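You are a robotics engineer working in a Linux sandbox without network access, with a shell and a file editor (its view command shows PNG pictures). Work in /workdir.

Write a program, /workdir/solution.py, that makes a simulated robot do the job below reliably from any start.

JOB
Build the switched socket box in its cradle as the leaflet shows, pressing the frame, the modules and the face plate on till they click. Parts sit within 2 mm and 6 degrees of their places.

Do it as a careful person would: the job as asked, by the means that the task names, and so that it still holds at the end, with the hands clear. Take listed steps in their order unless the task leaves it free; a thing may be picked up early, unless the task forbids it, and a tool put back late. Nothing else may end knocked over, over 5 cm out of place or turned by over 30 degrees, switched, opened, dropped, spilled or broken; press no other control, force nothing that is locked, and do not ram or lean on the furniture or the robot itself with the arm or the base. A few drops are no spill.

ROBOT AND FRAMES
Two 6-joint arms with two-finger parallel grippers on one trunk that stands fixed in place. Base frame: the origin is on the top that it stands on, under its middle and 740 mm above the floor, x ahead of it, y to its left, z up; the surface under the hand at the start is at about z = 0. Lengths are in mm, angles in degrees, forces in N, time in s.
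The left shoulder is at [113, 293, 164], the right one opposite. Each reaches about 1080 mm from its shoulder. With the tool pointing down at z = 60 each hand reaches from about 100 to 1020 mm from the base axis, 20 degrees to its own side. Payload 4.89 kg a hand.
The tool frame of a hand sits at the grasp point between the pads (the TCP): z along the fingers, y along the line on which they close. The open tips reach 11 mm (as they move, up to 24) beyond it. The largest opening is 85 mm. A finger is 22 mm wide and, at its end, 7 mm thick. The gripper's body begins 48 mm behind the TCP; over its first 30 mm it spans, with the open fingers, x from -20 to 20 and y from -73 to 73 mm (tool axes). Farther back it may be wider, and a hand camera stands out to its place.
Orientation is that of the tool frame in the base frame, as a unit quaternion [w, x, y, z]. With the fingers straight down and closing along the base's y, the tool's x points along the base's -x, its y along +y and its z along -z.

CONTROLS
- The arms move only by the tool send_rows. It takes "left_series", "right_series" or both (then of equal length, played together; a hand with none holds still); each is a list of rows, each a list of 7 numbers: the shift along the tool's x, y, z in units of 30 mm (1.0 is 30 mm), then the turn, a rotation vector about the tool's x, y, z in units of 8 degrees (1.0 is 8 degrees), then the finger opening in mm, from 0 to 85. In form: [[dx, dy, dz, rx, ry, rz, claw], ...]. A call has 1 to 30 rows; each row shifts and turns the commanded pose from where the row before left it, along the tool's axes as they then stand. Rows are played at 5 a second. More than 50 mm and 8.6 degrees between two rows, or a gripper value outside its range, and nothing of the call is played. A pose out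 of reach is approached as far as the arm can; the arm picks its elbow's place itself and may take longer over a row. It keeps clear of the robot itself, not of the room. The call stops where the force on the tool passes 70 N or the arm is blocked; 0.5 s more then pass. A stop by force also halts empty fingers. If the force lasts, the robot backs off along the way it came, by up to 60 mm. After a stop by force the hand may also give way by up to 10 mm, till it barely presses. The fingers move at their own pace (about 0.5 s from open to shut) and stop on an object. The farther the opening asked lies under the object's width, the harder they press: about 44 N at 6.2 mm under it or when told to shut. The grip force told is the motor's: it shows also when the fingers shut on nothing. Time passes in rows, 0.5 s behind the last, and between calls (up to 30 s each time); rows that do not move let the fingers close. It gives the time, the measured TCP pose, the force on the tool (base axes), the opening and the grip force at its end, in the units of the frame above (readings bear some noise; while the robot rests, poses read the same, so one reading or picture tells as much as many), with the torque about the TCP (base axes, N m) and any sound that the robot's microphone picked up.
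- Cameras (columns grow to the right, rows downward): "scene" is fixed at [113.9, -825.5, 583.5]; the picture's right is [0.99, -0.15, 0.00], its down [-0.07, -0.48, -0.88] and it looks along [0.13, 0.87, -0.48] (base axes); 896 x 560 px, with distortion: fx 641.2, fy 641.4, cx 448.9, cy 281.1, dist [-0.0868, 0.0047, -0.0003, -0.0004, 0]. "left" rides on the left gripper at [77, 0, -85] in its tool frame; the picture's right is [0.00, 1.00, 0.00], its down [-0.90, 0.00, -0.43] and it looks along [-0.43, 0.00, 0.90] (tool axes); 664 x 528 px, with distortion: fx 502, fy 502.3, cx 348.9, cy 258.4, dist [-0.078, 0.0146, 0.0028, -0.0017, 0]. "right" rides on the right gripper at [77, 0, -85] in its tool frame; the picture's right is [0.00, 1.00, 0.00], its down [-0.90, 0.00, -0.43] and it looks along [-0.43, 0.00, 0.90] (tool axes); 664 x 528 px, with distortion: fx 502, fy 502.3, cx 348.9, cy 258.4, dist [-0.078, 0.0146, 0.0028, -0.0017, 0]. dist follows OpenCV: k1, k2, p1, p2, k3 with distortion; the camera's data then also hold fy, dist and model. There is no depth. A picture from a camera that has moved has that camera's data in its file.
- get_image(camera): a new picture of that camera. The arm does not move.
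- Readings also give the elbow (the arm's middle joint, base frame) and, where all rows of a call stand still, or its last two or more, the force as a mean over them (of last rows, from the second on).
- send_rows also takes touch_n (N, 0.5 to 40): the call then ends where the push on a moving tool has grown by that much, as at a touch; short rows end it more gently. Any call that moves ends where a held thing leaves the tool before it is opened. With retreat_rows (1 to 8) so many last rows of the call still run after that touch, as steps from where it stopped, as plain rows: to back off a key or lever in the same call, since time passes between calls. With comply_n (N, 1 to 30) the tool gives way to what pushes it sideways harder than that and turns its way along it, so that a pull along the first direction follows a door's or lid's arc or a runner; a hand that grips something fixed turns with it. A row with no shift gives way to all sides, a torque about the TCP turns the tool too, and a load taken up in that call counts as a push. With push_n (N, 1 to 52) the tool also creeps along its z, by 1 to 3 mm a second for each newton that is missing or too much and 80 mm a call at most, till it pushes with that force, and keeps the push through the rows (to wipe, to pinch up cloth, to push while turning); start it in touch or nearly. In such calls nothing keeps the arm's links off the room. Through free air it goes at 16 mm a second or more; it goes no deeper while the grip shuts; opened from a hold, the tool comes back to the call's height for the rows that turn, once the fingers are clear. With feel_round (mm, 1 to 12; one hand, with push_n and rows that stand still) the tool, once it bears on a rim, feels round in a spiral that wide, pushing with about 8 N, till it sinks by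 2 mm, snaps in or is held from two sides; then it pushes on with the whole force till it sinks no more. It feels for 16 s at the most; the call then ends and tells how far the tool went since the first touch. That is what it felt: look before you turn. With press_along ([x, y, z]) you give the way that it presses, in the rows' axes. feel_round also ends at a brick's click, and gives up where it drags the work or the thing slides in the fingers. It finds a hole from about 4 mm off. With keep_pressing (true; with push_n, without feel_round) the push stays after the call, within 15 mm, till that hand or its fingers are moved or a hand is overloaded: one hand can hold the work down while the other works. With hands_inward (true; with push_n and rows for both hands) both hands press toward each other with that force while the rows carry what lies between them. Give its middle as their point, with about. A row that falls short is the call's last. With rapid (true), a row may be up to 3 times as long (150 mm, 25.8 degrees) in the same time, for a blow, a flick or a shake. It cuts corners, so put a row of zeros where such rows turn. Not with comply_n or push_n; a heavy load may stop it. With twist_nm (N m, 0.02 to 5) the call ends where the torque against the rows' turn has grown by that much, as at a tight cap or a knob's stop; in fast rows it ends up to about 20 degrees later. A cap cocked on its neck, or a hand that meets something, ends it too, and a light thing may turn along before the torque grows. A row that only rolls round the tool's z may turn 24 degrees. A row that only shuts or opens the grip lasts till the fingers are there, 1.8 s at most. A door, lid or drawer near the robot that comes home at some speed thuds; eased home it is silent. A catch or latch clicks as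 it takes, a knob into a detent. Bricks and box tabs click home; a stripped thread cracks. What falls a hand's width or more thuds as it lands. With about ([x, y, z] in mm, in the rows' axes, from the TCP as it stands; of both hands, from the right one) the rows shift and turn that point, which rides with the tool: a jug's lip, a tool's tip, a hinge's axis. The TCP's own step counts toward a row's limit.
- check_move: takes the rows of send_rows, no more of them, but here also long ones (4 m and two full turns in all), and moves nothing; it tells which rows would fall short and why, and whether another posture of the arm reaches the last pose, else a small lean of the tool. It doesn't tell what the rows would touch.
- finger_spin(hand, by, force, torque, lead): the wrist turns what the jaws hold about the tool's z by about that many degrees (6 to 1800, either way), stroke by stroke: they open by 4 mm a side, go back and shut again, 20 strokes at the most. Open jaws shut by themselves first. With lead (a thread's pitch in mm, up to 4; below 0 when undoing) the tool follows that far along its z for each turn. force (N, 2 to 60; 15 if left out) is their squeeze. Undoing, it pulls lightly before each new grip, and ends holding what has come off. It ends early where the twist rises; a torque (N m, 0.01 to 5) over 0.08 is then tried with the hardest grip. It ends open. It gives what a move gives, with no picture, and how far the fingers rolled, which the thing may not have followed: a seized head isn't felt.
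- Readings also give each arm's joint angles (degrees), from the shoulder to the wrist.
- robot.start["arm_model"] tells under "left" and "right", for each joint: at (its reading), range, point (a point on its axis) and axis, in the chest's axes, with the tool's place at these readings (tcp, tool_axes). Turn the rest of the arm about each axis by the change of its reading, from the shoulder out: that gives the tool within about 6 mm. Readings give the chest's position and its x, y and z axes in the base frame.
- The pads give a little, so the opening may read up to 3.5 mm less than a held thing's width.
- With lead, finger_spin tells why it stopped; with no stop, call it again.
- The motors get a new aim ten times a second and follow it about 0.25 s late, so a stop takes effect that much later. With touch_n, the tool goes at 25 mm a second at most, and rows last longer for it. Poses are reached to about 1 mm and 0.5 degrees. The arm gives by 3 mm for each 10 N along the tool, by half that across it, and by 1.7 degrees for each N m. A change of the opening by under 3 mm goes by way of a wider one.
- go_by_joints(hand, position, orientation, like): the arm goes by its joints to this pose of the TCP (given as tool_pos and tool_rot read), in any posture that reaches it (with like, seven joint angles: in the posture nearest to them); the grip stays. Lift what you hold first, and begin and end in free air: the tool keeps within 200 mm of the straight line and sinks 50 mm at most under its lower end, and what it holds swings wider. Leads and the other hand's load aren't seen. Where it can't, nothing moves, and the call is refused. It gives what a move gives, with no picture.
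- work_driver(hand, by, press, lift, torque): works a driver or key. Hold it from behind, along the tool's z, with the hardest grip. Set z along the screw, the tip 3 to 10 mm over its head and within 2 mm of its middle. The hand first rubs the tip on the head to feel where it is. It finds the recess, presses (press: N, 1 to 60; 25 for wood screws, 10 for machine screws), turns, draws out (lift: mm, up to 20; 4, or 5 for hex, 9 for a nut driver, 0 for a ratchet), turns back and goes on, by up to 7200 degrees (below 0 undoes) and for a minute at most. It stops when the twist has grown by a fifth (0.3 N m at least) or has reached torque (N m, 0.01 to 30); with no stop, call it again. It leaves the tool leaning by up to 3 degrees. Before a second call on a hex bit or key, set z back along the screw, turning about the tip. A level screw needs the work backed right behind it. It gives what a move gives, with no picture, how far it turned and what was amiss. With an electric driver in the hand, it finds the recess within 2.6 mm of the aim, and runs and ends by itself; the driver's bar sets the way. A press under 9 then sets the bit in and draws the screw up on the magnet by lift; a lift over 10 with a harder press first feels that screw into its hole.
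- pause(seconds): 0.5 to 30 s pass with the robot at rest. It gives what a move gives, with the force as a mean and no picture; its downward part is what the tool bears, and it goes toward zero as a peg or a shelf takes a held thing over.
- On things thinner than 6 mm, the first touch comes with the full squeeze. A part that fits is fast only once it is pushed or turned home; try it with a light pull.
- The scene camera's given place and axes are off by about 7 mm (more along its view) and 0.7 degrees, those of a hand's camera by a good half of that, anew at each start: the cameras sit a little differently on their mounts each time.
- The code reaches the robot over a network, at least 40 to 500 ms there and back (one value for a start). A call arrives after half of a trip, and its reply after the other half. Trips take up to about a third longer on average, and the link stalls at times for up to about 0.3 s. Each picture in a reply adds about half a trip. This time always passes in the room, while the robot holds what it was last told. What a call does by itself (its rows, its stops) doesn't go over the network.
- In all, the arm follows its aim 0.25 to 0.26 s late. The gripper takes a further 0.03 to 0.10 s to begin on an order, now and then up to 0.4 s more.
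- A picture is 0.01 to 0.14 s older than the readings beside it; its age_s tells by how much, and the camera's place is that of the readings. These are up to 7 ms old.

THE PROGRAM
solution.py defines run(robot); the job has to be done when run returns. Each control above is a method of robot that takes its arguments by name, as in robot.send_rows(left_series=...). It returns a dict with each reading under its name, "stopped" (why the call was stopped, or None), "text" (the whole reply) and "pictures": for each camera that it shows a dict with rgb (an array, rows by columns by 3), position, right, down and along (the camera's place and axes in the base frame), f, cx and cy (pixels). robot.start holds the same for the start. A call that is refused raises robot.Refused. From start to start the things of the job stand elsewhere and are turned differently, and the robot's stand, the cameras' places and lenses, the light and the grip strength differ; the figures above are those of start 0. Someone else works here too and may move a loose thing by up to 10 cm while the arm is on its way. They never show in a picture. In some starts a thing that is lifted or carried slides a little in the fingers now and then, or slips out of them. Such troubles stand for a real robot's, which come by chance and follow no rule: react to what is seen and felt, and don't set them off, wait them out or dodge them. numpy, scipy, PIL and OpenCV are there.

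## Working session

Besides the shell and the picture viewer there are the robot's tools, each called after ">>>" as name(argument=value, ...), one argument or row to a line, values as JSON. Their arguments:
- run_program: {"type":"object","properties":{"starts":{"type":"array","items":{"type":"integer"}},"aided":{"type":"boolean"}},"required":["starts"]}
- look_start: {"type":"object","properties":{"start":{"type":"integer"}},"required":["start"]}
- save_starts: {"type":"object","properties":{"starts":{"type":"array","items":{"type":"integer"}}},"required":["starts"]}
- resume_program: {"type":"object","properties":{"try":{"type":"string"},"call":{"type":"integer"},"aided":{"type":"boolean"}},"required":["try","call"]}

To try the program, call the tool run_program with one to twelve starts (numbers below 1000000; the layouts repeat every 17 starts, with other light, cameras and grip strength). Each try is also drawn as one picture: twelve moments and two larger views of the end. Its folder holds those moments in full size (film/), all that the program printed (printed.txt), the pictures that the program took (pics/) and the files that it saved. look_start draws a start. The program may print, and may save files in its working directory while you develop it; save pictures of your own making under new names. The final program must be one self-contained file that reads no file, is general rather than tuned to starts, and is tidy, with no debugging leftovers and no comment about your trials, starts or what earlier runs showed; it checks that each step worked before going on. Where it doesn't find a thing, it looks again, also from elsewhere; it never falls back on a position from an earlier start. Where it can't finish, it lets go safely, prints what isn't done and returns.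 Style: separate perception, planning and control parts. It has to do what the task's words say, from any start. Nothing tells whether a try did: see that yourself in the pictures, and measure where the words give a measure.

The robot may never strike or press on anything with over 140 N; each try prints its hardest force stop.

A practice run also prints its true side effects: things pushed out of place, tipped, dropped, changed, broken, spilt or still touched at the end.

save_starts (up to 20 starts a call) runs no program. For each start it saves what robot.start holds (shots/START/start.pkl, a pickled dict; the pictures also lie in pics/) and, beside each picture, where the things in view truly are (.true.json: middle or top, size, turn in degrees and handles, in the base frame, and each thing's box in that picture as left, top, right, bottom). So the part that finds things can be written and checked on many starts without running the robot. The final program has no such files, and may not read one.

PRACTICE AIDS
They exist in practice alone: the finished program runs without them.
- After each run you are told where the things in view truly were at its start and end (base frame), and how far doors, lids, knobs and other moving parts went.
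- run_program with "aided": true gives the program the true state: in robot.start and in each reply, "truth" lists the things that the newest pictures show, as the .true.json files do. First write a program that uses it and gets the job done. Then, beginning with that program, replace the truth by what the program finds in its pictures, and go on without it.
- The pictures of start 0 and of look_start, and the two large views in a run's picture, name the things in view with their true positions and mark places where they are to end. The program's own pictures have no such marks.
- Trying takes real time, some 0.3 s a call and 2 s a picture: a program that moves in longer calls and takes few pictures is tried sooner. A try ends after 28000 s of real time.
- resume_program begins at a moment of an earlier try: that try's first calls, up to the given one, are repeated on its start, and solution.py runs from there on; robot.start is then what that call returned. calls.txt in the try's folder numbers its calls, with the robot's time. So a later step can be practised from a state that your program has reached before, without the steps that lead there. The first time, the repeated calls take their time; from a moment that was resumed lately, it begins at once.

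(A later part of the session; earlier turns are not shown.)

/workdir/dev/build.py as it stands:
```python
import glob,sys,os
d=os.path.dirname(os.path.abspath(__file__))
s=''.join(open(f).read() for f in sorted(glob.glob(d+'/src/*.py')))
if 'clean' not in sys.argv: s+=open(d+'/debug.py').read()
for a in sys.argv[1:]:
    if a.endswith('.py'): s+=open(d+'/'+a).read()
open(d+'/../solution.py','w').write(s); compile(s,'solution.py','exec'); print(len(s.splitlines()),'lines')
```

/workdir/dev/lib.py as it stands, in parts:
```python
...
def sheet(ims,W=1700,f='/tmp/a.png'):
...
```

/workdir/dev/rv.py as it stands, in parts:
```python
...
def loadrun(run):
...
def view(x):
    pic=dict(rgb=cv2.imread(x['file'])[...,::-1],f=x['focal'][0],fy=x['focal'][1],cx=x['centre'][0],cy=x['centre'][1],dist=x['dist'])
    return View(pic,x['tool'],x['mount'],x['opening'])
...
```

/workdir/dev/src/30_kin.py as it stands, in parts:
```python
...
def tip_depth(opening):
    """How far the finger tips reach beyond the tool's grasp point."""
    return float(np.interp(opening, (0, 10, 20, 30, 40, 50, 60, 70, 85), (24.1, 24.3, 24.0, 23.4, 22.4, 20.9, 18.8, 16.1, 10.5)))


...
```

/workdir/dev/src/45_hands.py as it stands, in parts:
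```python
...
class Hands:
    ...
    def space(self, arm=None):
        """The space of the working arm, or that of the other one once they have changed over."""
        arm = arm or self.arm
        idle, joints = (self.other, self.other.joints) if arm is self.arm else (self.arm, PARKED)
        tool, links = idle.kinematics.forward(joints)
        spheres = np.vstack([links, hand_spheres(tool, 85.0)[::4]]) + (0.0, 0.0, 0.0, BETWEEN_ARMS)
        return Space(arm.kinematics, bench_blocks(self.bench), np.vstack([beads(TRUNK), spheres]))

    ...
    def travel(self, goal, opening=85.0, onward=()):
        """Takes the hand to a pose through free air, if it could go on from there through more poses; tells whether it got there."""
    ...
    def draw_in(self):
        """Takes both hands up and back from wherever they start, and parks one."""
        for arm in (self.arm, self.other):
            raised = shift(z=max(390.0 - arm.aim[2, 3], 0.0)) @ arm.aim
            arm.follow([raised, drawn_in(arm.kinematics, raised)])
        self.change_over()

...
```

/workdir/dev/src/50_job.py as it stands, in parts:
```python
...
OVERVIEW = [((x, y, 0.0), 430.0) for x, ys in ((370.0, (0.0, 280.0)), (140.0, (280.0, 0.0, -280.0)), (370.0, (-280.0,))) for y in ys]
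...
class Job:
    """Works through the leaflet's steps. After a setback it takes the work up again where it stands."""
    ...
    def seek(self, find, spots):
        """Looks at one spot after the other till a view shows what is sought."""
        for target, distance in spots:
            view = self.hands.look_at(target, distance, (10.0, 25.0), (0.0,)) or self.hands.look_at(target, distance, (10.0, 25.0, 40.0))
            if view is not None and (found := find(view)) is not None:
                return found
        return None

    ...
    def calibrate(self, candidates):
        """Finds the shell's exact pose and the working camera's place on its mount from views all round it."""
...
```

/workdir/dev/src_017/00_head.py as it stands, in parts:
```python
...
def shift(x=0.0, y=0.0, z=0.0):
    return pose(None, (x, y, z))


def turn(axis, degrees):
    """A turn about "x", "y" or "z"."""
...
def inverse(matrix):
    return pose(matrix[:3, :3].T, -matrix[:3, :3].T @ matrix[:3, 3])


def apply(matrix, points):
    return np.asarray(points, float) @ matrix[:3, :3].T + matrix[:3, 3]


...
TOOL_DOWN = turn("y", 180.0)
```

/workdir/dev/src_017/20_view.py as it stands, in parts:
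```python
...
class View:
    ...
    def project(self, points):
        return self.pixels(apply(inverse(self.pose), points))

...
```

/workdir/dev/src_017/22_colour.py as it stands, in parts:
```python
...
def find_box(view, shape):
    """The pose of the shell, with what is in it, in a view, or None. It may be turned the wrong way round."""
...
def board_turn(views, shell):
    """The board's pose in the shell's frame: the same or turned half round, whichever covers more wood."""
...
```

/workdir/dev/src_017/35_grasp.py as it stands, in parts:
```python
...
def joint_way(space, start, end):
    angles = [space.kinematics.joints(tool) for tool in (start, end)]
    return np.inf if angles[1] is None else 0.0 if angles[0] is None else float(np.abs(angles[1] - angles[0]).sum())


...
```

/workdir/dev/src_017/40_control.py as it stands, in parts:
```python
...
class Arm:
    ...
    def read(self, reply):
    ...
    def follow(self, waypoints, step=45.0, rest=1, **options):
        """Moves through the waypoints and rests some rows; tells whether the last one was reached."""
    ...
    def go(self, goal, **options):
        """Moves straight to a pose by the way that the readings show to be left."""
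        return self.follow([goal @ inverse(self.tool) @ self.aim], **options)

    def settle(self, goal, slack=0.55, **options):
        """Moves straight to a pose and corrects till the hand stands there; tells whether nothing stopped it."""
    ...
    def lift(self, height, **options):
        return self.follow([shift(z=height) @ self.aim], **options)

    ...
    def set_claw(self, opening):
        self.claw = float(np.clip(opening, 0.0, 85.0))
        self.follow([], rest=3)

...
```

>>> run_program(
  starts=[136,137,138,139,141,143,144,145,149,150,151,152],
  aided=true,
)

```text
start 136: the program ran to its end; ended at 635 s after 326 calls; force stops 0; side effects: none; picture: runs/018_start136/film.png
truly, at the start (base frame, mm): green terminal block middle [108.0, 264.0, 8.0], turned -95.0 degrees; black cord entry middle [322.0, 173.0, 18.0], turned -129.0 degrees; black cord entry middle [453.0, 136.0, 9.0], turned -30.0 degrees; grey mounting frame middle [355.0, 265.0, 23.0], turned -90.0 degrees; outlet module middle [141.0, 143.0, 14.0], turned -153.0 degrees; red switch module middle [359.0, -88.0, 24.0], turned -9.0 degrees; red switch module middle [187.0, 182.0, 10.0], turned -56.0 degrees; outlet module middle [424.0, -44.0, 23.0], turned 52.0 degrees; face plate middle [313.0, -287.0, 8.0], turned 7.0 degrees; socket leaflet middle [600.0, 70.0, 133.0], turned -86.0 degrees; red connector middle [540.0, 530.0, 7.0], turned -179.0 degrees; red lead plug middle [543.0, 570.0, 8.0], turned -178.0 degrees; red lead middle [387.0, 551.0, 3.0]; yellow connector middle [520.0, 605.0, 7.0], turned 172.0 degrees; yellow lead plug middle [523.0, 645.0, 8.0], turned 180.0 degrees; yellow lead middle [367.0, 625.0, 3.0]
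truly, at the end (base frame, mm): green terminal block middle [288.0, 73.0, 20.0], turned 90.0 degrees; black cord entry middle [258.0, 101.0, 30.0], turned -90.0 degrees; black cord entry middle [271.0, 83.0, 21.0], turned 107.0 degrees; grey mounting frame middle [356.0, 264.0, 23.0], turned -90.0 degrees; outlet module middle [141.0, 143.0, 14.0], turned -153.0 degrees; red switch module middle [360.0, -89.0, 24.0], turned -8.0 degrees; red switch module middle [187.0, 182.0, 10.0], turned -56.0 degrees; outlet module middle [425.0, -45.0, 23.0], turned 52.0 degrees; face plate middle [313.0, -287.0, 8.0], turned 7.0 degrees; socket back shell middle [287.0, 73.0, 27.0], turned -90.0 degrees; socket work board middle [331.0, 74.0, 10.0], turned -90.0 degrees
Setback: the terminal block has slipped out of the fingers.
Setback: the cord entry has slipped out of the fingers.
Setback: there is no way to take hold of the cord entry.
Setback: there is no way to take hold of the cord entry.
Setback: there is no way to take hold of the cord entry.
Setback: there is no way to take hold of the cord entry.
Setback: there is no way to take hold of the cord entry.
Not fitted: cord entry, frame, switch, switch, outlet, outlet, face plate.

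start 137: the program ran to its end; ended at 279 s after 142 calls; force stops 0; side effects: none; picture: runs/018_start137/film.png
truly, at the start (base frame, mm): green terminal block middle [281.0, 332.0, 8.0], turned -19.0 degrees; black cord entry middle [159.0, 228.0, 4.0], turned 95.0 degrees; black cord entry middle [289.0, -41.0, 18.0], turned -141.0 degrees; grey mounting frame middle [305.0, 215.0, 23.0], turned -90.0 degrees; outlet module middle [379.0, 73.0, 23.0], turned 68.0 degrees; red switch module middle [384.0, -294.0, 15.0], turned 93.0 degrees; outlet module middle [368.0, -36.0, 23.0], turned -177.0 degrees; face plate middle [343.0, -173.0, 17.0], turned -68.0 degrees; socket leaflet middle [537.0, -38.0, 133.0], turned -90.0 degrees; blue lead plug middle [493.0, -430.0, 8.0], turned 179.0 degrees; blue connector middle [490.0, -470.0, 7.0], turned 180.0 degrees; green lead plug middle [473.0, -510.0, 8.0], turned 180.0 degrees; blue lead middle [337.0, -450.0, 3.0]; red connector middle [490.0, 480.0, 7.0], turned -179.0 degrees; socket work board middle [280.0, 25.0, 10.0], turned -90.0 degrees; green connector middle [470.0, -550.0, 7.0], turned 169.0 degrees
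truly, at the end (base frame, mm): green terminal block middle [237.0, 58.0, 19.0], turned -178.0 degrees; black cord entry middle [159.0, 228.0, 4.0], turned 95.0 degrees; black cord entry middle [289.0, -41.0, 18.0], turned -141.0 degrees; grey mounting frame middle [305.0, 215.0, 23.0], turned -90.0 degrees; outlet module middle [379.0, 73.0, 23.0], turned 68.0 degrees; red switch module middle [384.0, -294.0, 15.0], turned 93.0 degrees; red switch module middle [194.0, -322.0, 15.0], turned -151.0 degrees; outlet module middle [368.0, -36.0, 23.0], turned -177.0 degrees; face plate middle [343.0, -173.0, 17.0], turned -68.0 degrees; socket back shell middle [235.0, 25.0, 27.0], turned -90.0 degrees; socket work board middle [280.0, 25.0, 10.0], turned -90.0 degrees; socket leaflet middle [541.0, -36.0, 133.0], turned -91.0 degrees
Setback: the terminal block no longer lies where it was seen.
Setback: the terminal block has slipped out of the fingers.
Setback: the terminal block has slipped out of the fingers.
Setback: the terminal block has slipped out of the fingers.
Setback: there is no way to take hold of the terminal block.
Not fitted: terminal block, cord entry, cord entry, frame, switch, switch, outlet, outlet, face plate.

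start 138: the program ran to its end; ended at 248 s after 96 calls; force stops 0; side effects: none; picture: runs/018_start138/film.png
truly, at the start (base frame, mm): green terminal block middle [365.0, 289.0, 8.0], turned 4.0 degrees; black cord entry middle [368.0, -154.0, 18.0], turned -170.0 degrees; black cord entry middle [189.0, 169.0, 9.0], turned -126.0 degrees; grey mounting frame middle [355.0, 165.0, 23.0], turned -90.0 degrees; outlet module middle [141.0, -261.0, 14.0], turned 39.0 degrees; red switch module middle [263.0, -399.0, 15.0], turned -63.0 degrees; red switch module middle [195.0, 37.0, 15.0], turned 8.0 degrees; outlet module middle [410.0, -72.0, 23.0], turned 23.0 degrees; face plate middle [355.0, -287.0, 17.0], turned -90.0 degrees; socket leaflet middle [606.0, 36.0, 133.0], turned -86.0 degrees; red connector middle [540.0, 430.0, 7.0], turned -179.0 degrees; socket work board middle [330.0, -25.0, 10.0], turned -90.0 degrees; blue lead plug middle [543.0, -480.0, 8.0], turned 179.0 degrees; red lead plug middle [543.0, 470.0, 8.0], turned -178.0 degrees; socket back shell middle [285.0, -25.0, 27.0], turned -90.0 degrees; red lead middle [387.0, 451.0, 3.0]
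truly, at the end (base frame, mm): green terminal block middle [270.0, -47.0, 19.0], turned -76.0 degrees; black cord entry middle [368.0, -154.0, 18.0], turned -170.0 degrees; black cord entry middle [189.0, 169.0, 9.0], turned -126.0 degrees; grey mounting frame middle [355.0, 165.0, 23.0], turned -90.0 degrees; outlet module middle [141.0, -261.0, 14.0], turned 39.0 degrees; red switch module middle [263.0, -399.0, 15.0], turned -63.0 degrees; red switch module middle [195.0, 37.0, 15.0], turned 8.0 degrees; outlet module middle [410.0, -72.0, 23.0], turned 23.0 degrees; face plate middle [355.0, -287.0, 17.0], turned -90.0 degrees; socket back shell middle [285.0, -25.0, 27.0], turned -90.0 degrees; socket work board middle [330.0, -25.0, 10.0], turned -90.0 degrees
Setback: the terminal block has slipped out of the fingers.
Setback: there is no way to take hold of the terminal block.
Setback: there is no way to take hold of the terminal block.
Setback: there is no way to take hold of the terminal block.
Setback: there is no way to take hold of the terminal block.
Not fitted: terminal block, cord entry, cord entry, frame, switch, switch, outlet, outlet, face plate.

start 139: the program ran to its end; ended at 238 s after 94 calls; force stops 0; side effects: none; picture: runs/018_start139/film.png
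truly, at the start (base frame, mm): green terminal block middle [191.0, -159.0, 8.0], turned 47.0 degrees; black cord entry middle [359.0, -37.0, 18.0], turned -82.0 degrees; black cord entry middle [191.0, 94.0, 9.0], turned -73.0 degrees; grey mounting frame middle [355.0, 115.0, 23.0], turned -90.0 degrees; outlet module middle [207.0, -320.0, 14.0], turned 5.0 degrees; red switch module middle [423.0, -50.0, 24.0], turned 121.0 degrees; red switch module middle [325.0, -169.0, 24.0], turned -163.0 degrees; outlet module middle [432.0, -161.0, 23.0], turned 48.0 degrees; face plate middle [415.0, -262.0, 17.0], turned 92.0 degrees; blue lead middle [387.0, -550.0, 3.0]; green lead middle [367.0, -630.0, 3.0]; blue lead plug middle [543.0, -530.0, 8.0], turned 179.0 degrees; green lead plug middle [523.0, -610.0, 8.0], turned 180.0 degrees; blue connector middle [540.0, -570.0, 7.0], turned 180.0 degrees; green connector middle [520.0, -650.0, 7.0], turned 169.0 degrees; socket leaflet middle [595.0, -42.0, 133.0], turned -89.0 degrees
truly, at the end (base frame, mm): green terminal block middle [283.0, -42.0, 20.0], turned 179.0 degrees; black cord entry middle [359.0, -37.0, 18.0], turned -82.0 degrees; black cord entry middle [191.0, 94.0, 9.0], turned -73.0 degrees; grey mounting frame middle [355.0, 115.0, 23.0], turned -90.0 degrees; outlet module middle [207.0, -320.0, 14.0], turned 5.0 degrees; red switch module middle [423.0, -50.0, 24.0], turned 121.0 degrees; red switch module middle [325.0, -169.0, 24.0], turned -163.0 degrees; outlet module middle [432.0, -161.0, 23.0], turned 48.0 degrees; face plate middle [415.0, -262.0, 17.0], turned 92.0 degrees; socket back shell middle [285.0, -75.0, 27.0], turned -90.0 degrees; socket work board middle [330.0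, -75.0, 10.0], turned -90.0 degrees; socket leaflet middle [595.0, -42.0, 133.0], turned -89.0 degrees
Setback: the terminal block has slipped out of the fingers.
Setback: there is no way to take hold of the terminal block.
Setback: there is no way to take hold of the terminal block.
Setback: there is no way to take hold of the terminal block.
Setback: there is no way to take hold of the terminal block.
Not fitted: terminal block, cord entry, cord entry, frame, switch, switch, outlet, outlet, face plate.

start 141: the program ran to its end; ended at 1790 s after 823 calls; force stops 0; side effects: none; picture: runs/018_start141/film.png
truly, at the start (base frame, mm): green terminal block middle [344.0, 123.0, 17.0], turned 76.0 degrees; black cord entry middle [393.0, 9.0, 18.0], turned -67.0 degrees; black cord entry middle [164.0, 76.0, 9.0], turned 119.0 degrees; grey mounting frame middle [355.0, 265.0, 23.0], turned -90.0 degrees; outlet module middle [206.0, -114.0, 14.0], turned 45.0 degrees; red switch module middle [332.0, -110.0, 24.0], turned -19.0 degrees; red switch module middle [394.0, 149.0, 24.0], turned -173.0 degrees; outlet module middle [145.0, -73.0, 14.0], turned -11.0 degrees; face plate middle [211.0, -297.0, 8.0], turned -123.0 degrees; blue lead plug middle [543.0, -380.0, 8.0], turned 179.0 degrees; blue connector middle [540.0, -420.0, 7.0], turned 180.0 degrees; green lead plug middle [523.0, -460.0, 8.0], turned 180.0 degrees; blue lead middle [387.0, -400.0, 3.0]; green connector middle [520.0, -500.0, 7.0], turned 169.0 degrees; socket leaflet middle [602.0, 17.0, 133.0], turned -89.0 degrees; green lead middle [367.0, -480.0, 3.0]
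truly, at the end (base frame, mm): green terminal block middle [286.0, 75.0, 20.0], turned -90.0 degrees; black cord entry middle [301.0, 31.0, 21.0], turned 123.0 degrees; black cord entry middle [255.0, 102.0, 30.0], turned -90.0 degrees; grey mounting frame middle [355.0, 265.0, 23.0], turned -90.0 degrees; outlet module middle [206.0, -114.0, 14.0], turned 45.0 degrees; red switch module middle [332.0, -110.0, 24.0], turned -19.0 degrees; red switch module middle [394.0, 149.0, 24.0], turned -173.0 degrees; outlet module middle [145.0, -73.0, 14.0], turned -11.0 degrees; face plate middle [211.0, -297.0, 8.0], turned -123.0 degrees; socket back shell middle [285.0, 75.0, 27.0], turned -90.0 degrees; socket work board middle [330.0, 75.0, 10.0], turned -90.0 degrees; blue lead middle [387.0, -400.0, 3.0]
Setback: the terminal block has slipped out of the fingers.
Setback: the cord entry has slipped out of the fingers.
Setback: no cord entry is to be found.
Setback: no cord entry is to be found.
Setback: no cord entry is to be found.
Setback: no cord entry is to be found.
Setback: there is no way to take hold of the cord entry.
Not fitted: cord entry, frame, switch, switch, outlet, outlet, face plate.

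start 143: the program ran to its end; ended at 283 s after 93 calls; force stops 0; side effects: none; picture: runs/018_start143/film.png
truly, at the start (base frame, mm): green terminal block middle [207.0, 17.0, 8.0], turned -79.0 degrees; black cord entry middle [126.0, 213.0, 9.0], turned 101.0 degrees; black cord entry middle [152.0, 172.0, 9.0], turned -133.0 degrees; grey mounting frame middle [355.0, 265.0, 23.0], turned -90.0 degrees; outlet module middle [425.0, -134.0, 23.0], turned -179.0 degrees; red switch module middle [304.0, -201.0, 24.0], turned 166.0 degrees; red switch module middle [431.0, -25.0, 24.0], turned 179.0 degrees; outlet module middle [132.0, -103.0, 14.0], turned 139.0 degrees; face plate middle [410.0, 66.0, 17.0], turned -34.0 degrees; socket leaflet middle [609.0, 86.0, 133.0], turned -92.0 degrees; red connector middle [540.0, 530.0, 7.0], turned -179.0 degrees; red lead plug middle [543.0, 570.0, 8.0], turned -178.0 degrees; red lead middle [387.0, 551.0, 3.0]; yellow connector middle [520.0, 605.0, 7.0], turned 172.0 degrees; blue lead plug middle [543.0, -380.0, 8.0], turned 179.0 degrees; socket work board middle [330.0, 75.0, 10.0], turned -90.0 degrees
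truly, at the end (base frame, mm): green terminal block middle [291.0, 110.0, 19.0], turned -14.0 degrees; black cord entry middle [152.0, 172.0, 9.0], turned -133.0 degrees; grey mounting frame middle [355.0, 265.0, 23.0], turned -90.0 degrees; outlet module middle [425.0, -134.0, 23.0], turned -179.0 degrees; red switch module middle [304.0, -201.0, 24.0], turned 166.0 degrees; red switch module middle [431.0, -25.0, 24.0], turned 179.0 degrees; outlet module middle [132.0, -103.0, 14.0], turned 139.0 degrees; face plate middle [410.0, 66.0, 17.0], turned -34.0 degrees; socket back shell middle [285.0, 75.0, 27.0], turned -90.0 degrees; socket work board middle [330.0, 75.0, 10.0], turned -90.0 degrees
Setback: the terminal block has slipped out of the fingers.
Setback: there is no way to take hold of the terminal block.
Setback: there is no way to take hold of the terminal block.
Setback: there is no way to take hold of the terminal block.
Setback: there is no way to take hold of the terminal block.
Not fitted: terminal block, cord entry, cord entry, frame, switch, switch, outlet, outlet, face plate.

start 144: the program ran to its end; ended at 1074 s after 599 calls; force stops 0; side effects: none; picture: runs/018_start144/film.png
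truly, at the start (base frame, mm): green terminal block middle [449.0, 60.0, 8.0], turned -92.0 degrees; black cord entry middle [226.0, -56.0, 18.0], turned 25.0 degrees; grey mounting frame middle [355.0, 165.0, 23.0], turned -90.0 degrees; outlet module middle [465.0, -6.0, 14.0], turned -96.0 degrees; red switch module middle [393.0, 26.0, 24.0], turned 134.0 degrees; red switch module middle [348.0, -343.0, 15.0], turned -135.0 degrees; outlet module middle [422.0, -240.0, 23.0], turned -150.0 degrees; face plate middle [420.0, -139.0, 17.0], turned -16.0 degrees; socket leaflet middle [618.0, -3.0, 133.0], turned -90.0 degrees; blue lead plug middle [543.0, -480.0, 8.0], turned 179.0 degrees; blue connector middle [540.0, -520.0, 7.0], turned 180.0 degrees; green lead plug middle [523.0, -560.0, 8.0], turned 180.0 degrees; green connector middle [520.0, -600.0, 7.0], turned 169.0 degrees; socket work board middle [330.0, -25.0, 10.0], turned -90.0 degrees; red connector middle [540.0, 430.0, 7.0], turned -179.0 degrees; blue lead middle [387.0, -500.0, 3.0]
truly, at the end (base frame, mm): green terminal block middle [288.0, -25.0, 20.0], turned -90.0 degrees; black cord entry middle [256.0, 2.0, 30.0], turned -90.0 degrees; black cord entry middle [266.0, -3.0, 16.0], turned -90.0 degrees; grey mounting frame middle [355.0, 165.0, 23.0], turned -90.0 degrees; red switch module middle [393.0, 26.0, 24.0], turned 134.0 degrees; red switch module middle [348.0, -343.0, 15.0], turned -135.0 degrees; outlet module middle [422.0, -240.0, 23.0], turned -150.0 degrees; face plate middle [420.0, -139.0, 17.0], turned -16.0 degrees; socket back shell middle [285.0, -25.0, 27.0], turned -90.0 degrees; socket work board middle [330.0, -25.0, 10.0], turned -90.0 degrees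; folded blue t-shirt middle [107.0, -770.0, 31.0], turned -89.0 degrees
Setback: the terminal block has slipped out of the fingers.
Setback: the cord entry has slipped out of the fingers.
Setback: no cord entry is to be found.
Setback: there is no way to take hold of the cord entry.
Setback: no cord entry is to be found.
Setback: no cord entry is to be found.
Setback: there is no way to take hold of the cord entry.
Not fitted: cord entry, frame, switch, switch, outlet, outlet, face plate.

start 145: the program ran to its end; ended at 457 s after 249 calls; force stops 0; side effects: none; picture: runs/018_start145/film.png
truly, at the start (base frame, mm): green terminal block middle [202.0, -134.0, 8.0], turned 159.0 degrees; black cord entry middle [407.0, 49.0, 18.0], turned 15.0 degrees; black cord entry middle [332.0, 287.0, 9.0], turned 132.0 degrees; grey mounting frame middle [355.0, 165.0, 23.0], turned -90.0 degrees; outlet module middle [192.0, 185.0, 10.0], turned 136.0 degrees; red switch module middle [344.0, -341.0, 15.0], turned -175.0 degrees; red switch module middle [239.0, -338.0, 15.0], turned -31.0 degrees; outlet module middle [189.0, -274.0, 14.0], turned 161.0 degrees; face plate middle [400.0, -241.0, 17.0], turned -152.0 degrees; socket leaflet middle [605.0, 37.0, 133.0], turned -88.0 degrees; blue lead plug middle [543.0, -480.0, 8.0], turned 179.0 degrees; blue connector middle [540.0, -520.0, 7.0], turned 180.0 degrees; green lead plug middle [523.0, -560.0, 8.0], turned 180.0 degrees; green connector middle [520.0, -600.0, 7.0], turned 169.0 degrees; black lead plug middle [583.0, -665.0, 8.0], turned 180.0 degrees; socket work board middle [330.0, -25.0, 10.0], turned -90.0 degrees
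truly, at the end (base frame, mm): green terminal block middle [287.0, -25.0, 20.0], turned -90.0 degrees; black cord entry middle [293.0, 6.0, 16.0], turned 86.0 degrees; black cord entry middle [257.0, 3.0, 30.0], turned 90.0 degrees; outlet module middle [192.0, 185.0, 10.0], turned 136.0 degrees; red switch module middle [344.0, -341.0, 15.0], turned -175.0 degrees; red switch module middle [239.0, -338.0, 15.0], turned -31.0 degrees; outlet module middle [189.0, -274.0, 14.0], turned 161.0 degrees; face plate middle [400.0, -241.0, 17.0], turned -152.0 degrees; socket back shell middle [285.0, -25.0, 27.0], turned -90.0 degrees; socket work board middle [330.0, -25.0, 10.0], turned -90.0 degrees
Setback: the terminal block has slipped out of the fingers.
Setback: the cord entry has slipped out of the fingers.
Setback: there is no way to take hold of the cord entry.
Setback: there is no way to take hold of the cord entry.
Setback: there is no way to take hold of the cord entry.
Setback: there is no way to take hold of the cord entry.
Setback: there is no way to take hold of the cord entry.
Setback: there is no way to take hold of the cord entry.
Not fitted: cord entry, frame, switch, switch, outlet, outlet, face plate.

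start 149: the program ran to its end; ended at 237 s after 101 calls; force stops 0; side effects: none; picture: runs/018_start149/film.png
truly, at the start (base frame, mm): green terminal block middle [369.0, 4.0, 17.0], turned -103.0 degrees; black cord entry middle [184.0, -53.0, 9.0], turned 153.0 degrees; grey mounting frame middle [355.0, 115.0, 23.0], turned -90.0 degrees; outlet module middle [430.0, -296.0, 23.0], turned 123.0 degrees; red switch module middle [174.0, -291.0, 15.0], turned -75.0 degrees; red switch module middle [318.0, -393.0, 15.0], turned 134.0 degrees; outlet module middle [111.0, -107.0, 14.0], turned 53.0 degrees; face plate middle [393.0, -153.0, 17.0], turned 102.0 degrees; socket leaflet middle [607.0, -41.0, 133.0], turned -89.0 degrees; blue lead middle [387.0, -550.0, 3.0]; socket work board middle [330.0, -75.0, 10.0], turned -90.0 degrees; green lead middle [367.0, -630.0, 3.0]; socket back shell middle [285.0, -75.0, 27.0], turned -90.0 degrees; blue lead plug middle [543.0, -530.0, 8.0], turned 179.0 degrees; green lead plug middle [523.0, -610.0, 8.0], turned 180.0 degrees; blue connector middle [540.0, -570.0, 7.0], turned 180.0 degrees
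truly, at the end (base frame, mm): green terminal block middle [293.0, -42.0, 20.0], turned -9.0 degrees; black cord entry middle [306.0, 235.0, 9.0], turned -17.0 degrees; black cord entry middle [184.0, -53.0, 9.0], turned 153.0 degrees; grey mounting frame middle [355.0, 115.0, 23.0], turned -90.0 degrees; outlet module middle [430.0, -296.0, 23.0], turned 123.0 degrees; red switch module middle [174.0, -291.0, 15.0], turned -75.0 degrees; red switch module middle [318.0, -393.0, 15.0], turned 134.0 degrees; outlet module middle [111.0, -107.0, 14.0], turned 53.0 degrees; face plate middle [393.0, -153.0, 17.0], turned 102.0 degrees; socket back shell middle [285.0, -75.0, 27.0], turned -90.0 degrees; socket work board middle [330.0, -75.0, 10.0], turned -90.0 degrees; socket leaflet middle [607.0, -41.0, 133.0], turned -89.0 degrees
Setback: the terminal block has slipped out of the fingers.
Setback: there is no way to take hold of the terminal block.
Setback: there is no way to take hold of the terminal block.
Setback: there is no way to take hold of the terminal block.
Setback: there is no way to take hold of the terminal block.
Not fitted: terminal block, cord entry, cord entry, frame, switch, switch, outlet, outlet, face plate.

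start 150: the program ran to its end; ended at 224 s after 102 calls; force stops 0; side effects: none; picture: runs/018_start150/film.png
truly, at the start (base frame, mm): green terminal block middle [324.0, -218.0, 17.0], turned -11.0 degrees; black cord entry middle [193.0, 250.0, 9.0], turned -139.0 degrees; black cord entry middle [205.0, 336.0, 9.0], turned -7.0 degrees; grey mounting frame middle [355.0, 165.0, 23.0], turned -90.0 degrees; outlet module middle [206.0, -320.0, 14.0], turned 138.0 degrees; red switch module middle [197.0, -190.0, 15.0], turned -134.0 degrees; red switch module middle [374.0, -153.0, 24.0], turned -88.0 degrees; outlet module middle [313.0, -293.0, 23.0], turned 132.0 degrees; face plate middle [386.0, -298.0, 17.0], turned 90.0 degrees; socket leaflet middle [607.0, -66.0, 133.0], turned -94.0 degrees; blue lead plug middle [543.0, -480.0, 8.0], turned 179.0 degrees; blue connector middle [540.0, -520.0, 7.0], turned 180.0 degrees; green lead plug middle [523.0, -560.0, 8.0], turned 180.0 degrees; blue lead middle [387.0, -500.0, 3.0]; socket work board middle [330.0, -25.0, 10.0], turned -90.0 degrees; green connector middle [520.0, -600.0, 7.0], turned 169.0 degrees
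truly, at the end (base frame, mm): green terminal block middle [276.0, -60.0, 20.0], turned 21.0 degrees; grey mounting frame middle [355.0, 165.0, 23.0], turned -90.0 degrees; outlet module middle [206.0, -320.0, 14.0], turned 138.0 degrees; red switch module middle [197.0, -190.0, 15.0], turned -134.0 degrees; red switch module middle [374.0, -153.0, 24.0], turned -88.0 degrees; outlet module middle [313.0, -293.0, 23.0], turned 132.0 degrees; face plate middle [386.0, -298.0, 17.0], turned 90.0 degrees; socket back shell middle [285.0, -25.0, 27.0], turned -90.0 degrees; socket work board middle [330.0, -25.0, 10.0], turned -90.0 degrees; socket leaflet middle [607.0, -66.0, 133.0], turned -94.0 degrees
Setback: the terminal block no longer lies where it was seen.
Setback: the terminal block has slipped out of the fingers.
Setback: there is no way to take hold of the terminal block.
Setback: there is no way to take hold of the terminal block.
Setback: there is no way to take hold of the terminal block.
Not fitted: terminal block, cord entry, cord entry, frame, switch, switch, outlet, outlet, face plate.

start 151: the program ran to its end; ended at 277 s after 116 calls; force stops 0; side effects: none; picture: runs/018_start151/film.png
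truly, at the start (base frame, mm): green terminal block middle [247.0, 226.0, 17.0], turned -179.0 degrees; black cord entry middle [99.0, 132.0, 9.0], turned 87.0 degrees; black cord entry middle [376.0, 164.0, 18.0], turned -28.0 degrees; grey mounting frame middle [305.0, 215.0, 23.0], turned -90.0 degrees; outlet module middle [400.0, 41.0, 18.0], turned -104.0 degrees; red switch module middle [75.0, -127.0, 15.0], turned 47.0 degrees; red switch module middle [311.0, 55.0, 24.0], turned 95.0 degrees; outlet module middle [228.0, -367.0, 14.0], turned 60.0 degrees; face plate middle [374.0, -63.0, 17.0], turned -112.0 degrees; socket leaflet middle [564.0, 143.0, 133.0], turned -89.0 degrees; red connector middle [490.0, 480.0, 7.0], turned -179.0 degrees; red lead plug middle [493.0, 520.0, 8.0], turned -178.0 degrees; yellow connector middle [470.0, 555.0, 7.0], turned 172.0 degrees; yellow lead plug middle [473.0, 595.0, 8.0], turned 180.0 degrees; socket work board middle [280.0, 25.0, 10.0], turned -90.0 degrees; socket back shell middle [235.0, 25.0, 27.0], turned -90.0 degrees
truly, at the end (base frame, mm): green terminal block middle [243.0, -7.0, 21.0], turned 158.0 degrees; black cord entry middle [99.0, 132.0, 9.0], turned 87.0 degrees; black cord entry middle [376.0, 164.0, 18.0], turned -28.0 degrees; grey mounting frame middle [305.0, 215.0, 23.0], turned -90.0 degrees; outlet module middle [400.0, 41.0, 18.0], turned -104.0 degrees; red switch module middle [75.0, -127.0, 15.0], turned 47.0 degrees; red switch module middle [311.0, 55.0, 24.0], turned 95.0 degrees; outlet module middle [228.0, -367.0, 14.0], turned 60.0 degrees; face plate middle [374.0, -63.0, 17.0], turned -112.0 degrees; socket back shell middle [235.0, 25.0, 27.0], turned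 -90.0 degrees; socket work board middle [280.0, 25.0, 10.0], turned -90.0 degrees
Setback: the terminal block has slipped out of the fingers.
Setback: there is no way to take hold of the terminal block.
Setback: there is no way to take hold of the terminal block.
Setback: there is no way to take hold of the terminal block.
Setback: there is no way to take hold of the terminal block.
Not fitted: terminal block, cord entry, cord entry, frame, switch, switch, outlet, outlet, face plate.

start 152: the program ran to its end; ended at 317 s after 142 calls; force stops 0; side effects: none; picture: runs/018_start152/film.png
truly, at the start (base frame, mm): green terminal block middle [137.0, -214.0, 8.0], turned -160.0 degrees; black cord entry middle [282.0, 154.0, 18.0], turned 158.0 degrees; black cord entry middle [139.0, -130.0, 9.0], turned -4.0 degrees; grey mounting frame middle [305.0, 65.0, 23.0], turned -90.0 degrees; outlet module middle [372.0, -220.0, 23.0], turned -65.0 degrees; red switch module middle [329.0, -46.0, 24.0], turned -26.0 degrees; red switch module middle [339.0, -141.0, 24.0], turned -112.0 degrees; outlet module middle [404.0, -142.0, 14.0], turned -151.0 degrees; face plate middle [346.0, -408.0, 16.0], turned -59.0 degrees; socket leaflet middle [564.0, -126.0, 133.0], turned -91.0 degrees; socket work board middle [280.0, -125.0, 10.0], turned -90.0 degrees; socket back shell middle [235.0, -125.0, 27.0], turned -90.0 degrees; blue lead plug middle [493.0, -580.0, 8.0], turned 179.0 degrees; blue connector middle [490.0, -620.0, 7.0], turned 180.0 degrees; blue lead middle [337.0, -600.0, 3.0]; green lead plug middle [473.0, -660.0, 8.0], turned 180.0 degrees
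truly, at the end (base frame, mm): green terminal block middle [219.0, -96.0, 20.0], turned -103.0 degrees; black cord entry middle [139.0, -130.0, 9.0], turned -4.0 degrees; grey mounting frame middle [305.0, 65.0, 23.0], turned -90.0 degrees; outlet module middle [372.0, -220.0, 23.0], turned -65.0 degrees; red switch module middle [329.0, -46.0, 24.0], turned -26.0 degrees; red switch module middle [339.0, -141.0, 24.0], turned -112.0 degrees; outlet module middle [404.0, -142.0, 14.0], turned -151.0 degrees; face plate middle [346.0, -408.0, 16.0], turned -59.0 degrees; folded blue t-shirt middle [57.0, -870.0, 31.0], turned -89.0 degrees; socket back shell middle [235.0, -125.0, 27.0], turned -90.0 degrees; folded blue t-shirt middle [60.0, -866.0, 10.0], turned -91.0 degrees; socket work board middle [280.0, -125.0, 10.0], turned -90.0 degrees; red lead middle [337.0, 351.0, 3.0]
Setback: the terminal block has slipped out of the fingers.
Setback: there is no way to take hold of the terminal block.
Setback: there is no way to take hold of the terminal block.
Setback: there is no way to take hold of the terminal block.
Setback: there is no way to take hold of the terminal block.
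Not fitted: terminal block, cord entry, cord entry, frame, switch, switch, outlet, outlet, face plate.
```

```bash
cd /workdir/dev; python3 build.py >/dev/null; cat > d1.py <<'E'
from rv import *
import re
ims=[]; cases=[]
for d in sorted(glob.glob('/workdir/runs/018_*')):
    run=os.path.basename(d); R=loadrun(run)
    L=open(d+'/log.txt').read().splitlines()
    for i,l in enumerate(L):
        if 'DROP' in l:
            step=int(l.split('DROP')[1].split()[0])
            nxt=[m for m in L[i+1:] if 'examined' in m or ' state ' in m or 'DROP' in m][:1]
            print(run,' '.join(l.split()),'\n      ',' '.join(nxt[0].split())[:200] if nxt else None)
E
python3 d1.py
```

```text
018_start136 95 132 DROP 0 [31.6 5.8 56.3] 
       107 152 examined [V104 V107] <terminal block [289. 59. 23.] t91 c0.39 e0.65 s1.0 I>h-178.2 TRUE err[-0.1 0.2 -0.2] yaw115 tilt90
018_start136 194 308 DROP 1 [-10.8 -15.8 48.6] 
       205 324 examined [V202 V205]
018_start137 129 232 DROP 0 [-37.8 -14.1 55.7] 
       140 250 examined [V137 V140] <cord entry [250. 81. 16.] t90 c0.46 e0.27 s0.5>h89.5 TRUE green terminal block!! err[13.2 23.2 -3.3] yaw-178 tilt90 <terminal block [236. 58. 19.] t90 c0.35 e0.69 s1.0 I>
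018_start138 65 99 DROP 0 [ 22.5 -23.3 59.2] 
       76 112 examined [V73 V76] <terminal block [270. -47. 19.] t180 c0.39 e0.68 s0.8 I>h-165.7 TRUE err[ 0. 0.2 -0.3] yaw-76 tilt90
018_start139 63 97 DROP 0 [-11.7 -22.9 57.2] 
       74 110 examined [V71 V74] <cord entry [264. -27. 20.] t0 c0.25 e0.31 s0.9>h95.6 TRUE green terminal block!! err[-19. 14.8 0.4] yaw179 tilt0 <cord entry [306. -24. 22.] t90 c0.31 e0.24 s0.9>h-106.3 TRU
018_start141 61 114 DROP 0 [-32.6 -7.7 60.7] 
       72 136 examined [V69 V72] <terminal block [297. 44. 21.] t172 c0.27 e0.76 s1.0 I>h29.4 TRUE err[ 0.1 0.6 -0.7] yaw120 tilt172
018_start141 158 319 DROP 1 [38. 10.2 59.2] 
       169 338 examined [V166 V169] <cord entry [165. 76. 8.] t0 c0.83 e0.94 s1.0 I>h118.9 TRUE err[ 0.7 -0.4 -0.5] yaw119 tilt0
018_start143 62 114 DROP 0 [-11.7 -22.9 57.2] 
       73 136 examined [V70 V73] <cord entry [265. 120. 20.] t0 c0.58 e0.33 s0.9>h89.7 TRUE green terminal block!! err[-25.6 10.4 1.4] yaw-14 tilt90 <cord entry [302. 130. 26.] t0 c0.38 e0.30 s0.8>h52.4 TRUE
018_start144 63 107 DROP 0 [-30.6 7.4 53.6] 
       89 152 examined [V86 V89]
018_start144 184 356 DROP 1 [-18.7 -11.2 48.3] 
       195 372 examined [V192 V195] <cord entry [263. 1. 30.] t0 c0.40 e0.21 s0.9>h102.4 TRUE err[-3.8 4.2 13.8] yaw-90 tilt90
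018_start145 81 121 DROP 0 [-11.8 -11.7 49.9] 
       92 134 examined [V89 V92] <terminal block [267. -4. 31.] t92 c0.40 e0.69 s1.0 I>h6.6 TRUE err[-0. 0.6 -0.3] yaw-3 tilt93
018_start145 150 230 DROP 1 [-28.2 18. 56. ] 
       161 244 examined [V158 V161] <cord entry [294. 6. 16.] t90 c0.74 e0.84 s1.0>h86.8 TRUE err[ 0.9 0.3 -0.4] yaw87 tilt90
018_start149 64 91 DROP 0 [-20.3 -25.3 61.9] 
       81 113 examined [V78 V81] <terminal block [293. -42. 20.] t0 c0.26 e0.76 s1.0 I>h81.1 TRUE err[ 0. -0.2 -0.2] yaw-9 tilt0
018_start150 77 121 DROP 0 [-11. 13.1 50.1] 
       88 137 examined [V85 V88] <terminal block [276. -60. 20.] t0 c0.42 e0.66 s1.0 I>h110.8 TRUE err[0.2 0.4 0.3] yaw21 tilt0
018_start151 85 142 DROP 0 [20.9 18.9 55.7] 
       96 158 examined [V93 V96] <cord entry [213. -20. 22.] t90 c0.38 e0.20 s0.8>h17.7 TRUE green terminal block!! err[-29.7 -13.1 1.5] yaw158 tilt23 <terminal block [243. -7. 21.] t22 c0.52 e0.70 s1.0 I>h6
018_start152 96 147 DROP 0 [-7.7 -7.9 54.3] 
       122 182 examined [V119 V122] <terminal block [219. -96. 19.] t180 c0.52 e0.58 s0.8 I>h-12.8 TRUE err[-0.1 -0.5 -1.3] yaw-103 tilt180
```

```bash
cd /workdir/dev; cat lib.py | head -40; cat > d2.py <<'E'
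from rv import *
C=[('136',104),('136',202),('137',137),('138',73),('139',71),('141',69),('143',70),('144',192),('145',89),('145',158),('149',78),('150',85),('151',93),('152',119)]
ims=[]
for s,n in C:
    R=loadrun('018_start'+s); x=R[n]; v=view(x)
    c=v.project(apply(x['shell'],(0,0,15))).astype(int)
    im=cv2.imread(x['file'])[...,::-1].copy()
    im=cv2.copyMakeBorder(im,300,300,300,300,0)[c[1]+300-170:c[1]+300+170,c[0]+300-200:c[0]+300+200].copy()
    cv2.putText(im,'%s:%d'%(s,n),(5,20),0,.6,(255,255,0),2); ims.append(im)
sheet(ims,W=1600)
E
python3 d2.py
```

```text
import os; os.environ["OPENBLAS_NUM_THREADS"]="1"
import pickle,glob,time,sys,os
_d=os.path.dirname(os.path.abspath(__file__))
for _f in sorted(glob.glob(_d+'/src/*.py')): exec(compile(open(_f).read(),_f,'exec'))
np.set_printoptions(precision=2,suppress=True,linewidth=200)
CAMERA_IN_TOOL = pose(np.array([[0.0, 1.0, 0.0], [-0.903, 0.0, -0.4297], [-0.4297, 0.0, 0.903]]).T, (77.0, 0.0, -85.0))
def mkview(x,mount=CAMERA_IN_TOOL): return View(x['pic'],x['tool'],mount,x['opening'])
def draw(v,shape,P,scene=(),S=3,pad=12,im=None):
    c=Contour(v,shape,P,list(scene)); px=v.project(apply(P,c.points)); c.search(P,1.5)
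    al=v.project(apply(P,shape.corners)); lo=np.maximum(al.min(0)-pad,0).astype(int); hi=np.minimum(al.max(0)+pad,v.size).astype(int)
    im=cv2.resize(v.rgb[lo[1]:hi[1],lo[0]:hi[0]].clip(0,255).astype(np.uint8),None,fx=S,fy=S,interpolation=cv2.INTER_CUBIC)
    ms=c.misses(inverse(v.pose)@P)
    for p,w,m in zip(px,c.weights,ms): cv2.circle(im,tuple(int(round(q)) for q in ((p-lo+.5)*S-.5)),1,(255,255,0) if w>.3 and abs(m)<1 else (255,0,255),-1)
    return im
def sheet(ims,W=1700,f='/tmp/a.png'):
    rows=[[]]
    for im in ims:
        if sum(i.shape[1] for i in rows[-1])+im.shape[1]>W and rows[-1]: rows.append([])
        rows[-1].append(im[:,:W])
    out=np.zeros((sum(max(i.shape[0] for i in r) for r in rows),W,3),np.uint8); y=0
    for r in rows:
        x=0
        for i in r: out[y:y+i.shape[0],x:x+i.shape[1]]=i; x+=i.shape[1]
        y+=max(i.shape[0] for i in r)
    cv2.imwrite(f,out[...,::-1])
def ortho(v,M,z,ext,res,axes=(0,1,2)):
    xs=np.arange(ext[0],ext[1],1/res); ys=np.arange(ext[3],ext[2],-1/res)
    X,Y=np.meshgrid(xs,ys); P=np.zeros(X.shape+(3,)); P[...,axes[0]]=X;P[...,axes[1]]=Y;P[...,axes[2]]=z
    im=v.colours(v.project(apply(M,P))).clip(0,255).astype(np.uint8); big=10 if res>3 else 50
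    for x in range(int(np.ceil(ext[0])),int(ext[1])):
        if res<=3 and x%10: continue
        c=int(round((x-ext[0])*res)); L=14 if x%big==0 else 9 if x%5==0 else 4
        cv2.line(im,(c,0),(c,L),(255,255,0))
        if x%big==0 and c<im.shape[1]: cv2.putText(im,str(x),(c-8,28),0,.4,(255,255,0)); im[30::6,c]=(255,0,255)
    for y in range(int(np.ceil(ext[2])),int(ext[3])):
        if res<=3 and y%10: continue
        c=int(round((ext[3]-y)*res)); L=14 if y%big==0 else 9 if y%5==0 else 4
        cv2.line(im,(0,c),(L,c),(255,255,0))
        if y%big==0 and c<im.shape[0]: cv2.putText(im,str(y),(16,c+4),0,.4,(255,255,0)); im[c,40::6]=(255,0,255)
    return im
```

View /tmp/a.png

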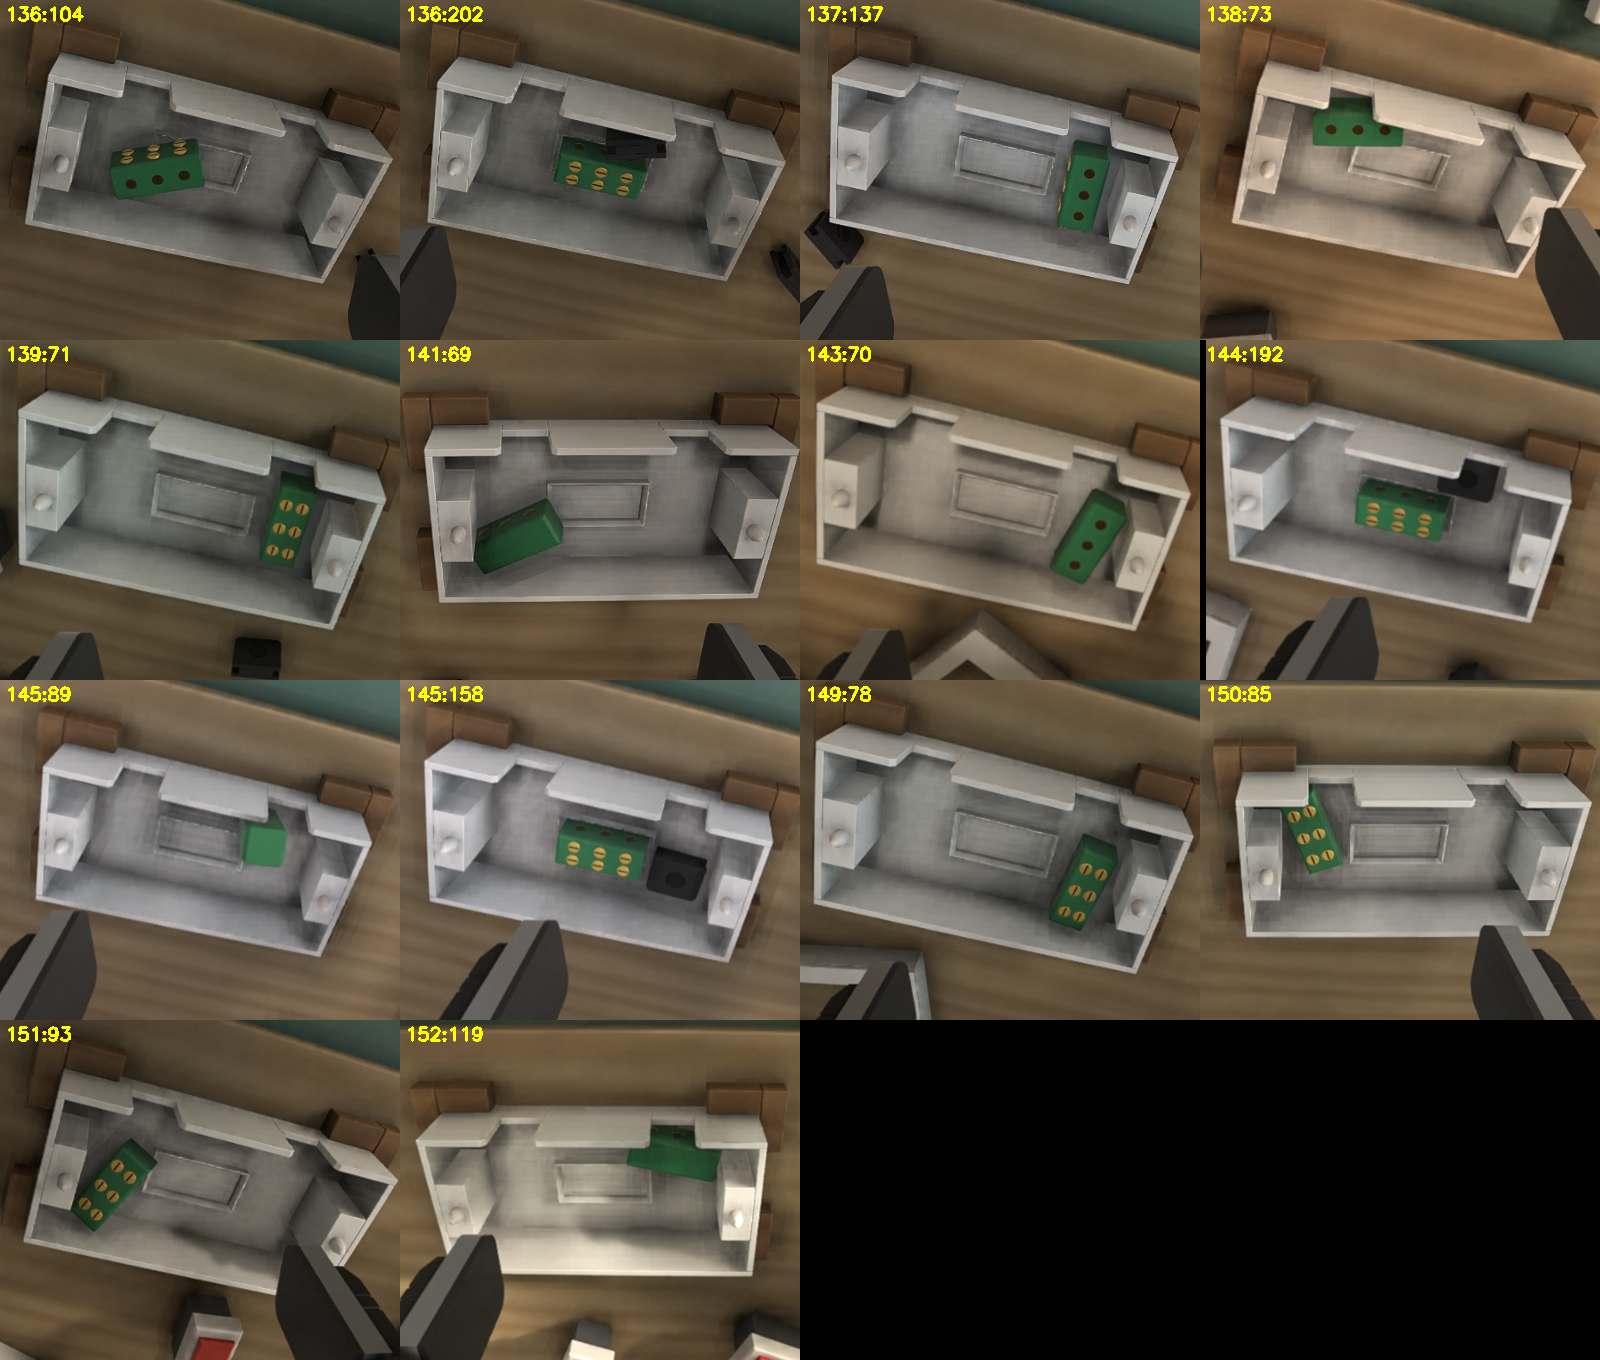

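```bash
cd /workdir/dev; cat > xprobe.py <<'E'


def run(robot):
    job = Job(robot); h = job.hands; h.draw_in(); job.seek_ = job.seek
    b = job.bench
    b.leaflet = job.seek(find_leaflet, [((440.0, y, 0.0), 480.0) for y in (0.0, 180.0, -180.0)])
    shell = job.seek(lambda view: find_box(view, b.box), [((280.0, 0.0, 0.0), 380.0)] + OVERVIEW)
    b.shell = shell
    views = job.calibrate([shell, shell @ turn("z", 180.0)])
    b.board_turn, b.located = board_turn(views, b.shell), True
    arm = h.arm
    for opening in (14.0,):
        for d in (8.0, 6.0, 4.5, 3.0, 1.5, 0.0):
            y = 27.6 - d - 7.0 - opening / 2
            tools = [b.shell @ shift(-32.0, y, 5.0) @ turn("z", f) @ TOOL_DOWN @ shift(z=-tip_depth(opening)) for f in (0.0, 180.0)]
            goal = min(tools, key=lambda t: joint_way(h.space(), arm.tool, t))
            h.travel(shift(z=50.0) @ goal, opening)
            arm.set_claw(opening)
            arm.settle(shift(z=29.0) @ goal, 0.4)
            free = arm.go(goal, step=1.0, touch_n=2.5)
            tip = apply(inverse(b.shell) @ arm.tool, (0, 0, tip_depth(opening)))
            print('opening', arm.opening, 'd', d, 'free', free, 'tip', tip.round(1), 'depth under rim %.1f' % (30 - tip[2]), arm.force)
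            arm.lift(50.0, step=10.0)
    # a side view of the fingers by the other hand
    arm.follow([shift(z=100.0) @ arm.aim])
E
python3 build.py clean xprobe.py
```

```text
2089 lines
```

>>> run_program(
  starts=[139],
)

```text
start 139: the program ran to its end; ended at 116 s after 81 calls; force stops 0; side effects: none; picture: runs/019_start139/film.png
truly, at the start (base frame, mm): green terminal block middle [191.0, -159.0, 8.0], turned 47.0 degrees; black cord entry middle [359.0, -37.0, 18.0], turned -82.0 degrees; black cord entry middle [191.0, 94.0, 9.0], turned -73.0 degrees; grey mounting frame middle [355.0, 115.0, 23.0], turned -90.0 degrees; outlet module middle [207.0, -320.0, 14.0], turned 5.0 degrees; red switch module middle [423.0, -50.0, 24.0], turned 121.0 degrees; red switch module middle [325.0, -169.0, 24.0], turned -163.0 degrees; outlet module middle [432.0, -161.0, 23.0], turned 48.0 degrees; face plate middle [415.0, -262.0, 17.0], turned 92.0 degrees; blue lead middle [387.0, -550.0, 3.0]; green lead middle [367.0, -630.0, 3.0]; blue lead plug middle [543.0, -530.0, 8.0], turned 179.0 degrees; green lead plug middle [523.0, -610.0, 8.0], turned 180.0 degrees; blue connector middle [540.0, -570.0, 7.0], turned 180.0 degrees; green connector middle [520.0, -650.0, 7.0], turned 169.0 degrees; socket leaflet middle [595.0, -42.0, 133.0], turned -89.0 degrees
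truly, at the end (base frame, mm): green terminal block middle [191.0, -159.0, 8.0], turned 47.0 degrees; black cord entry middle [359.0, -37.0, 18.0], turned -82.0 degrees; black cord entry middle [191.0, 94.0, 9.0], turned -73.0 degrees; grey mounting frame middle [355.0, 115.0, 23.0], turned -90.0 degrees; outlet module middle [207.0, -320.0, 14.0], turned 5.0 degrees; red switch module middle [423.0, -50.0, 24.0], turned 121.0 degrees; red switch module middle [325.0, -169.0, 24.0], turned -163.0 degrees; outlet module middle [432.0, -161.0, 23.0], turned 48.0 degrees; face plate middle [415.0, -262.0, 17.0], turned 92.0 degrees; socket back shell middle [285.0, -74.0, 27.0], turned -90.0 degrees; socket work board middle [330.0, -75.0, 10.0], turned -90.0 degrees; socket leaflet middle [595.0, -42.0, 133.0], turned -89.0 degrees
opening 13.6 d 8.0 free True tip [-32.1   6.    4.6] depth under rim 25.4 [-0.8  0.3  0.7]
opening 13.6 d 6.0 free False tip [-32.9   7.8   4.8] depth under rim 25.2 [-1.6  0.3  0.2]
opening 13.6 d 4.5 free False tip [-31.9   9.3  24. ] depth under rim 6.0 [ 0.1 -0.1 -0.1]
opening 13.6 d 3.0 free False tip [-32.3   9.7  24. ] depth under rim 6.0 [-1.   0.1  0.7]
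opening 13.6 d 1.5 free False tip [-32.   12.5  24.3] depth under rim 5.7 [-0.4 -0.5 -0.1]
opening 13.6 d 0.0 free False tip [-31.6  14.2  28.5] depth under rim 1.5 [ 0.   0.3 -0.4]
```

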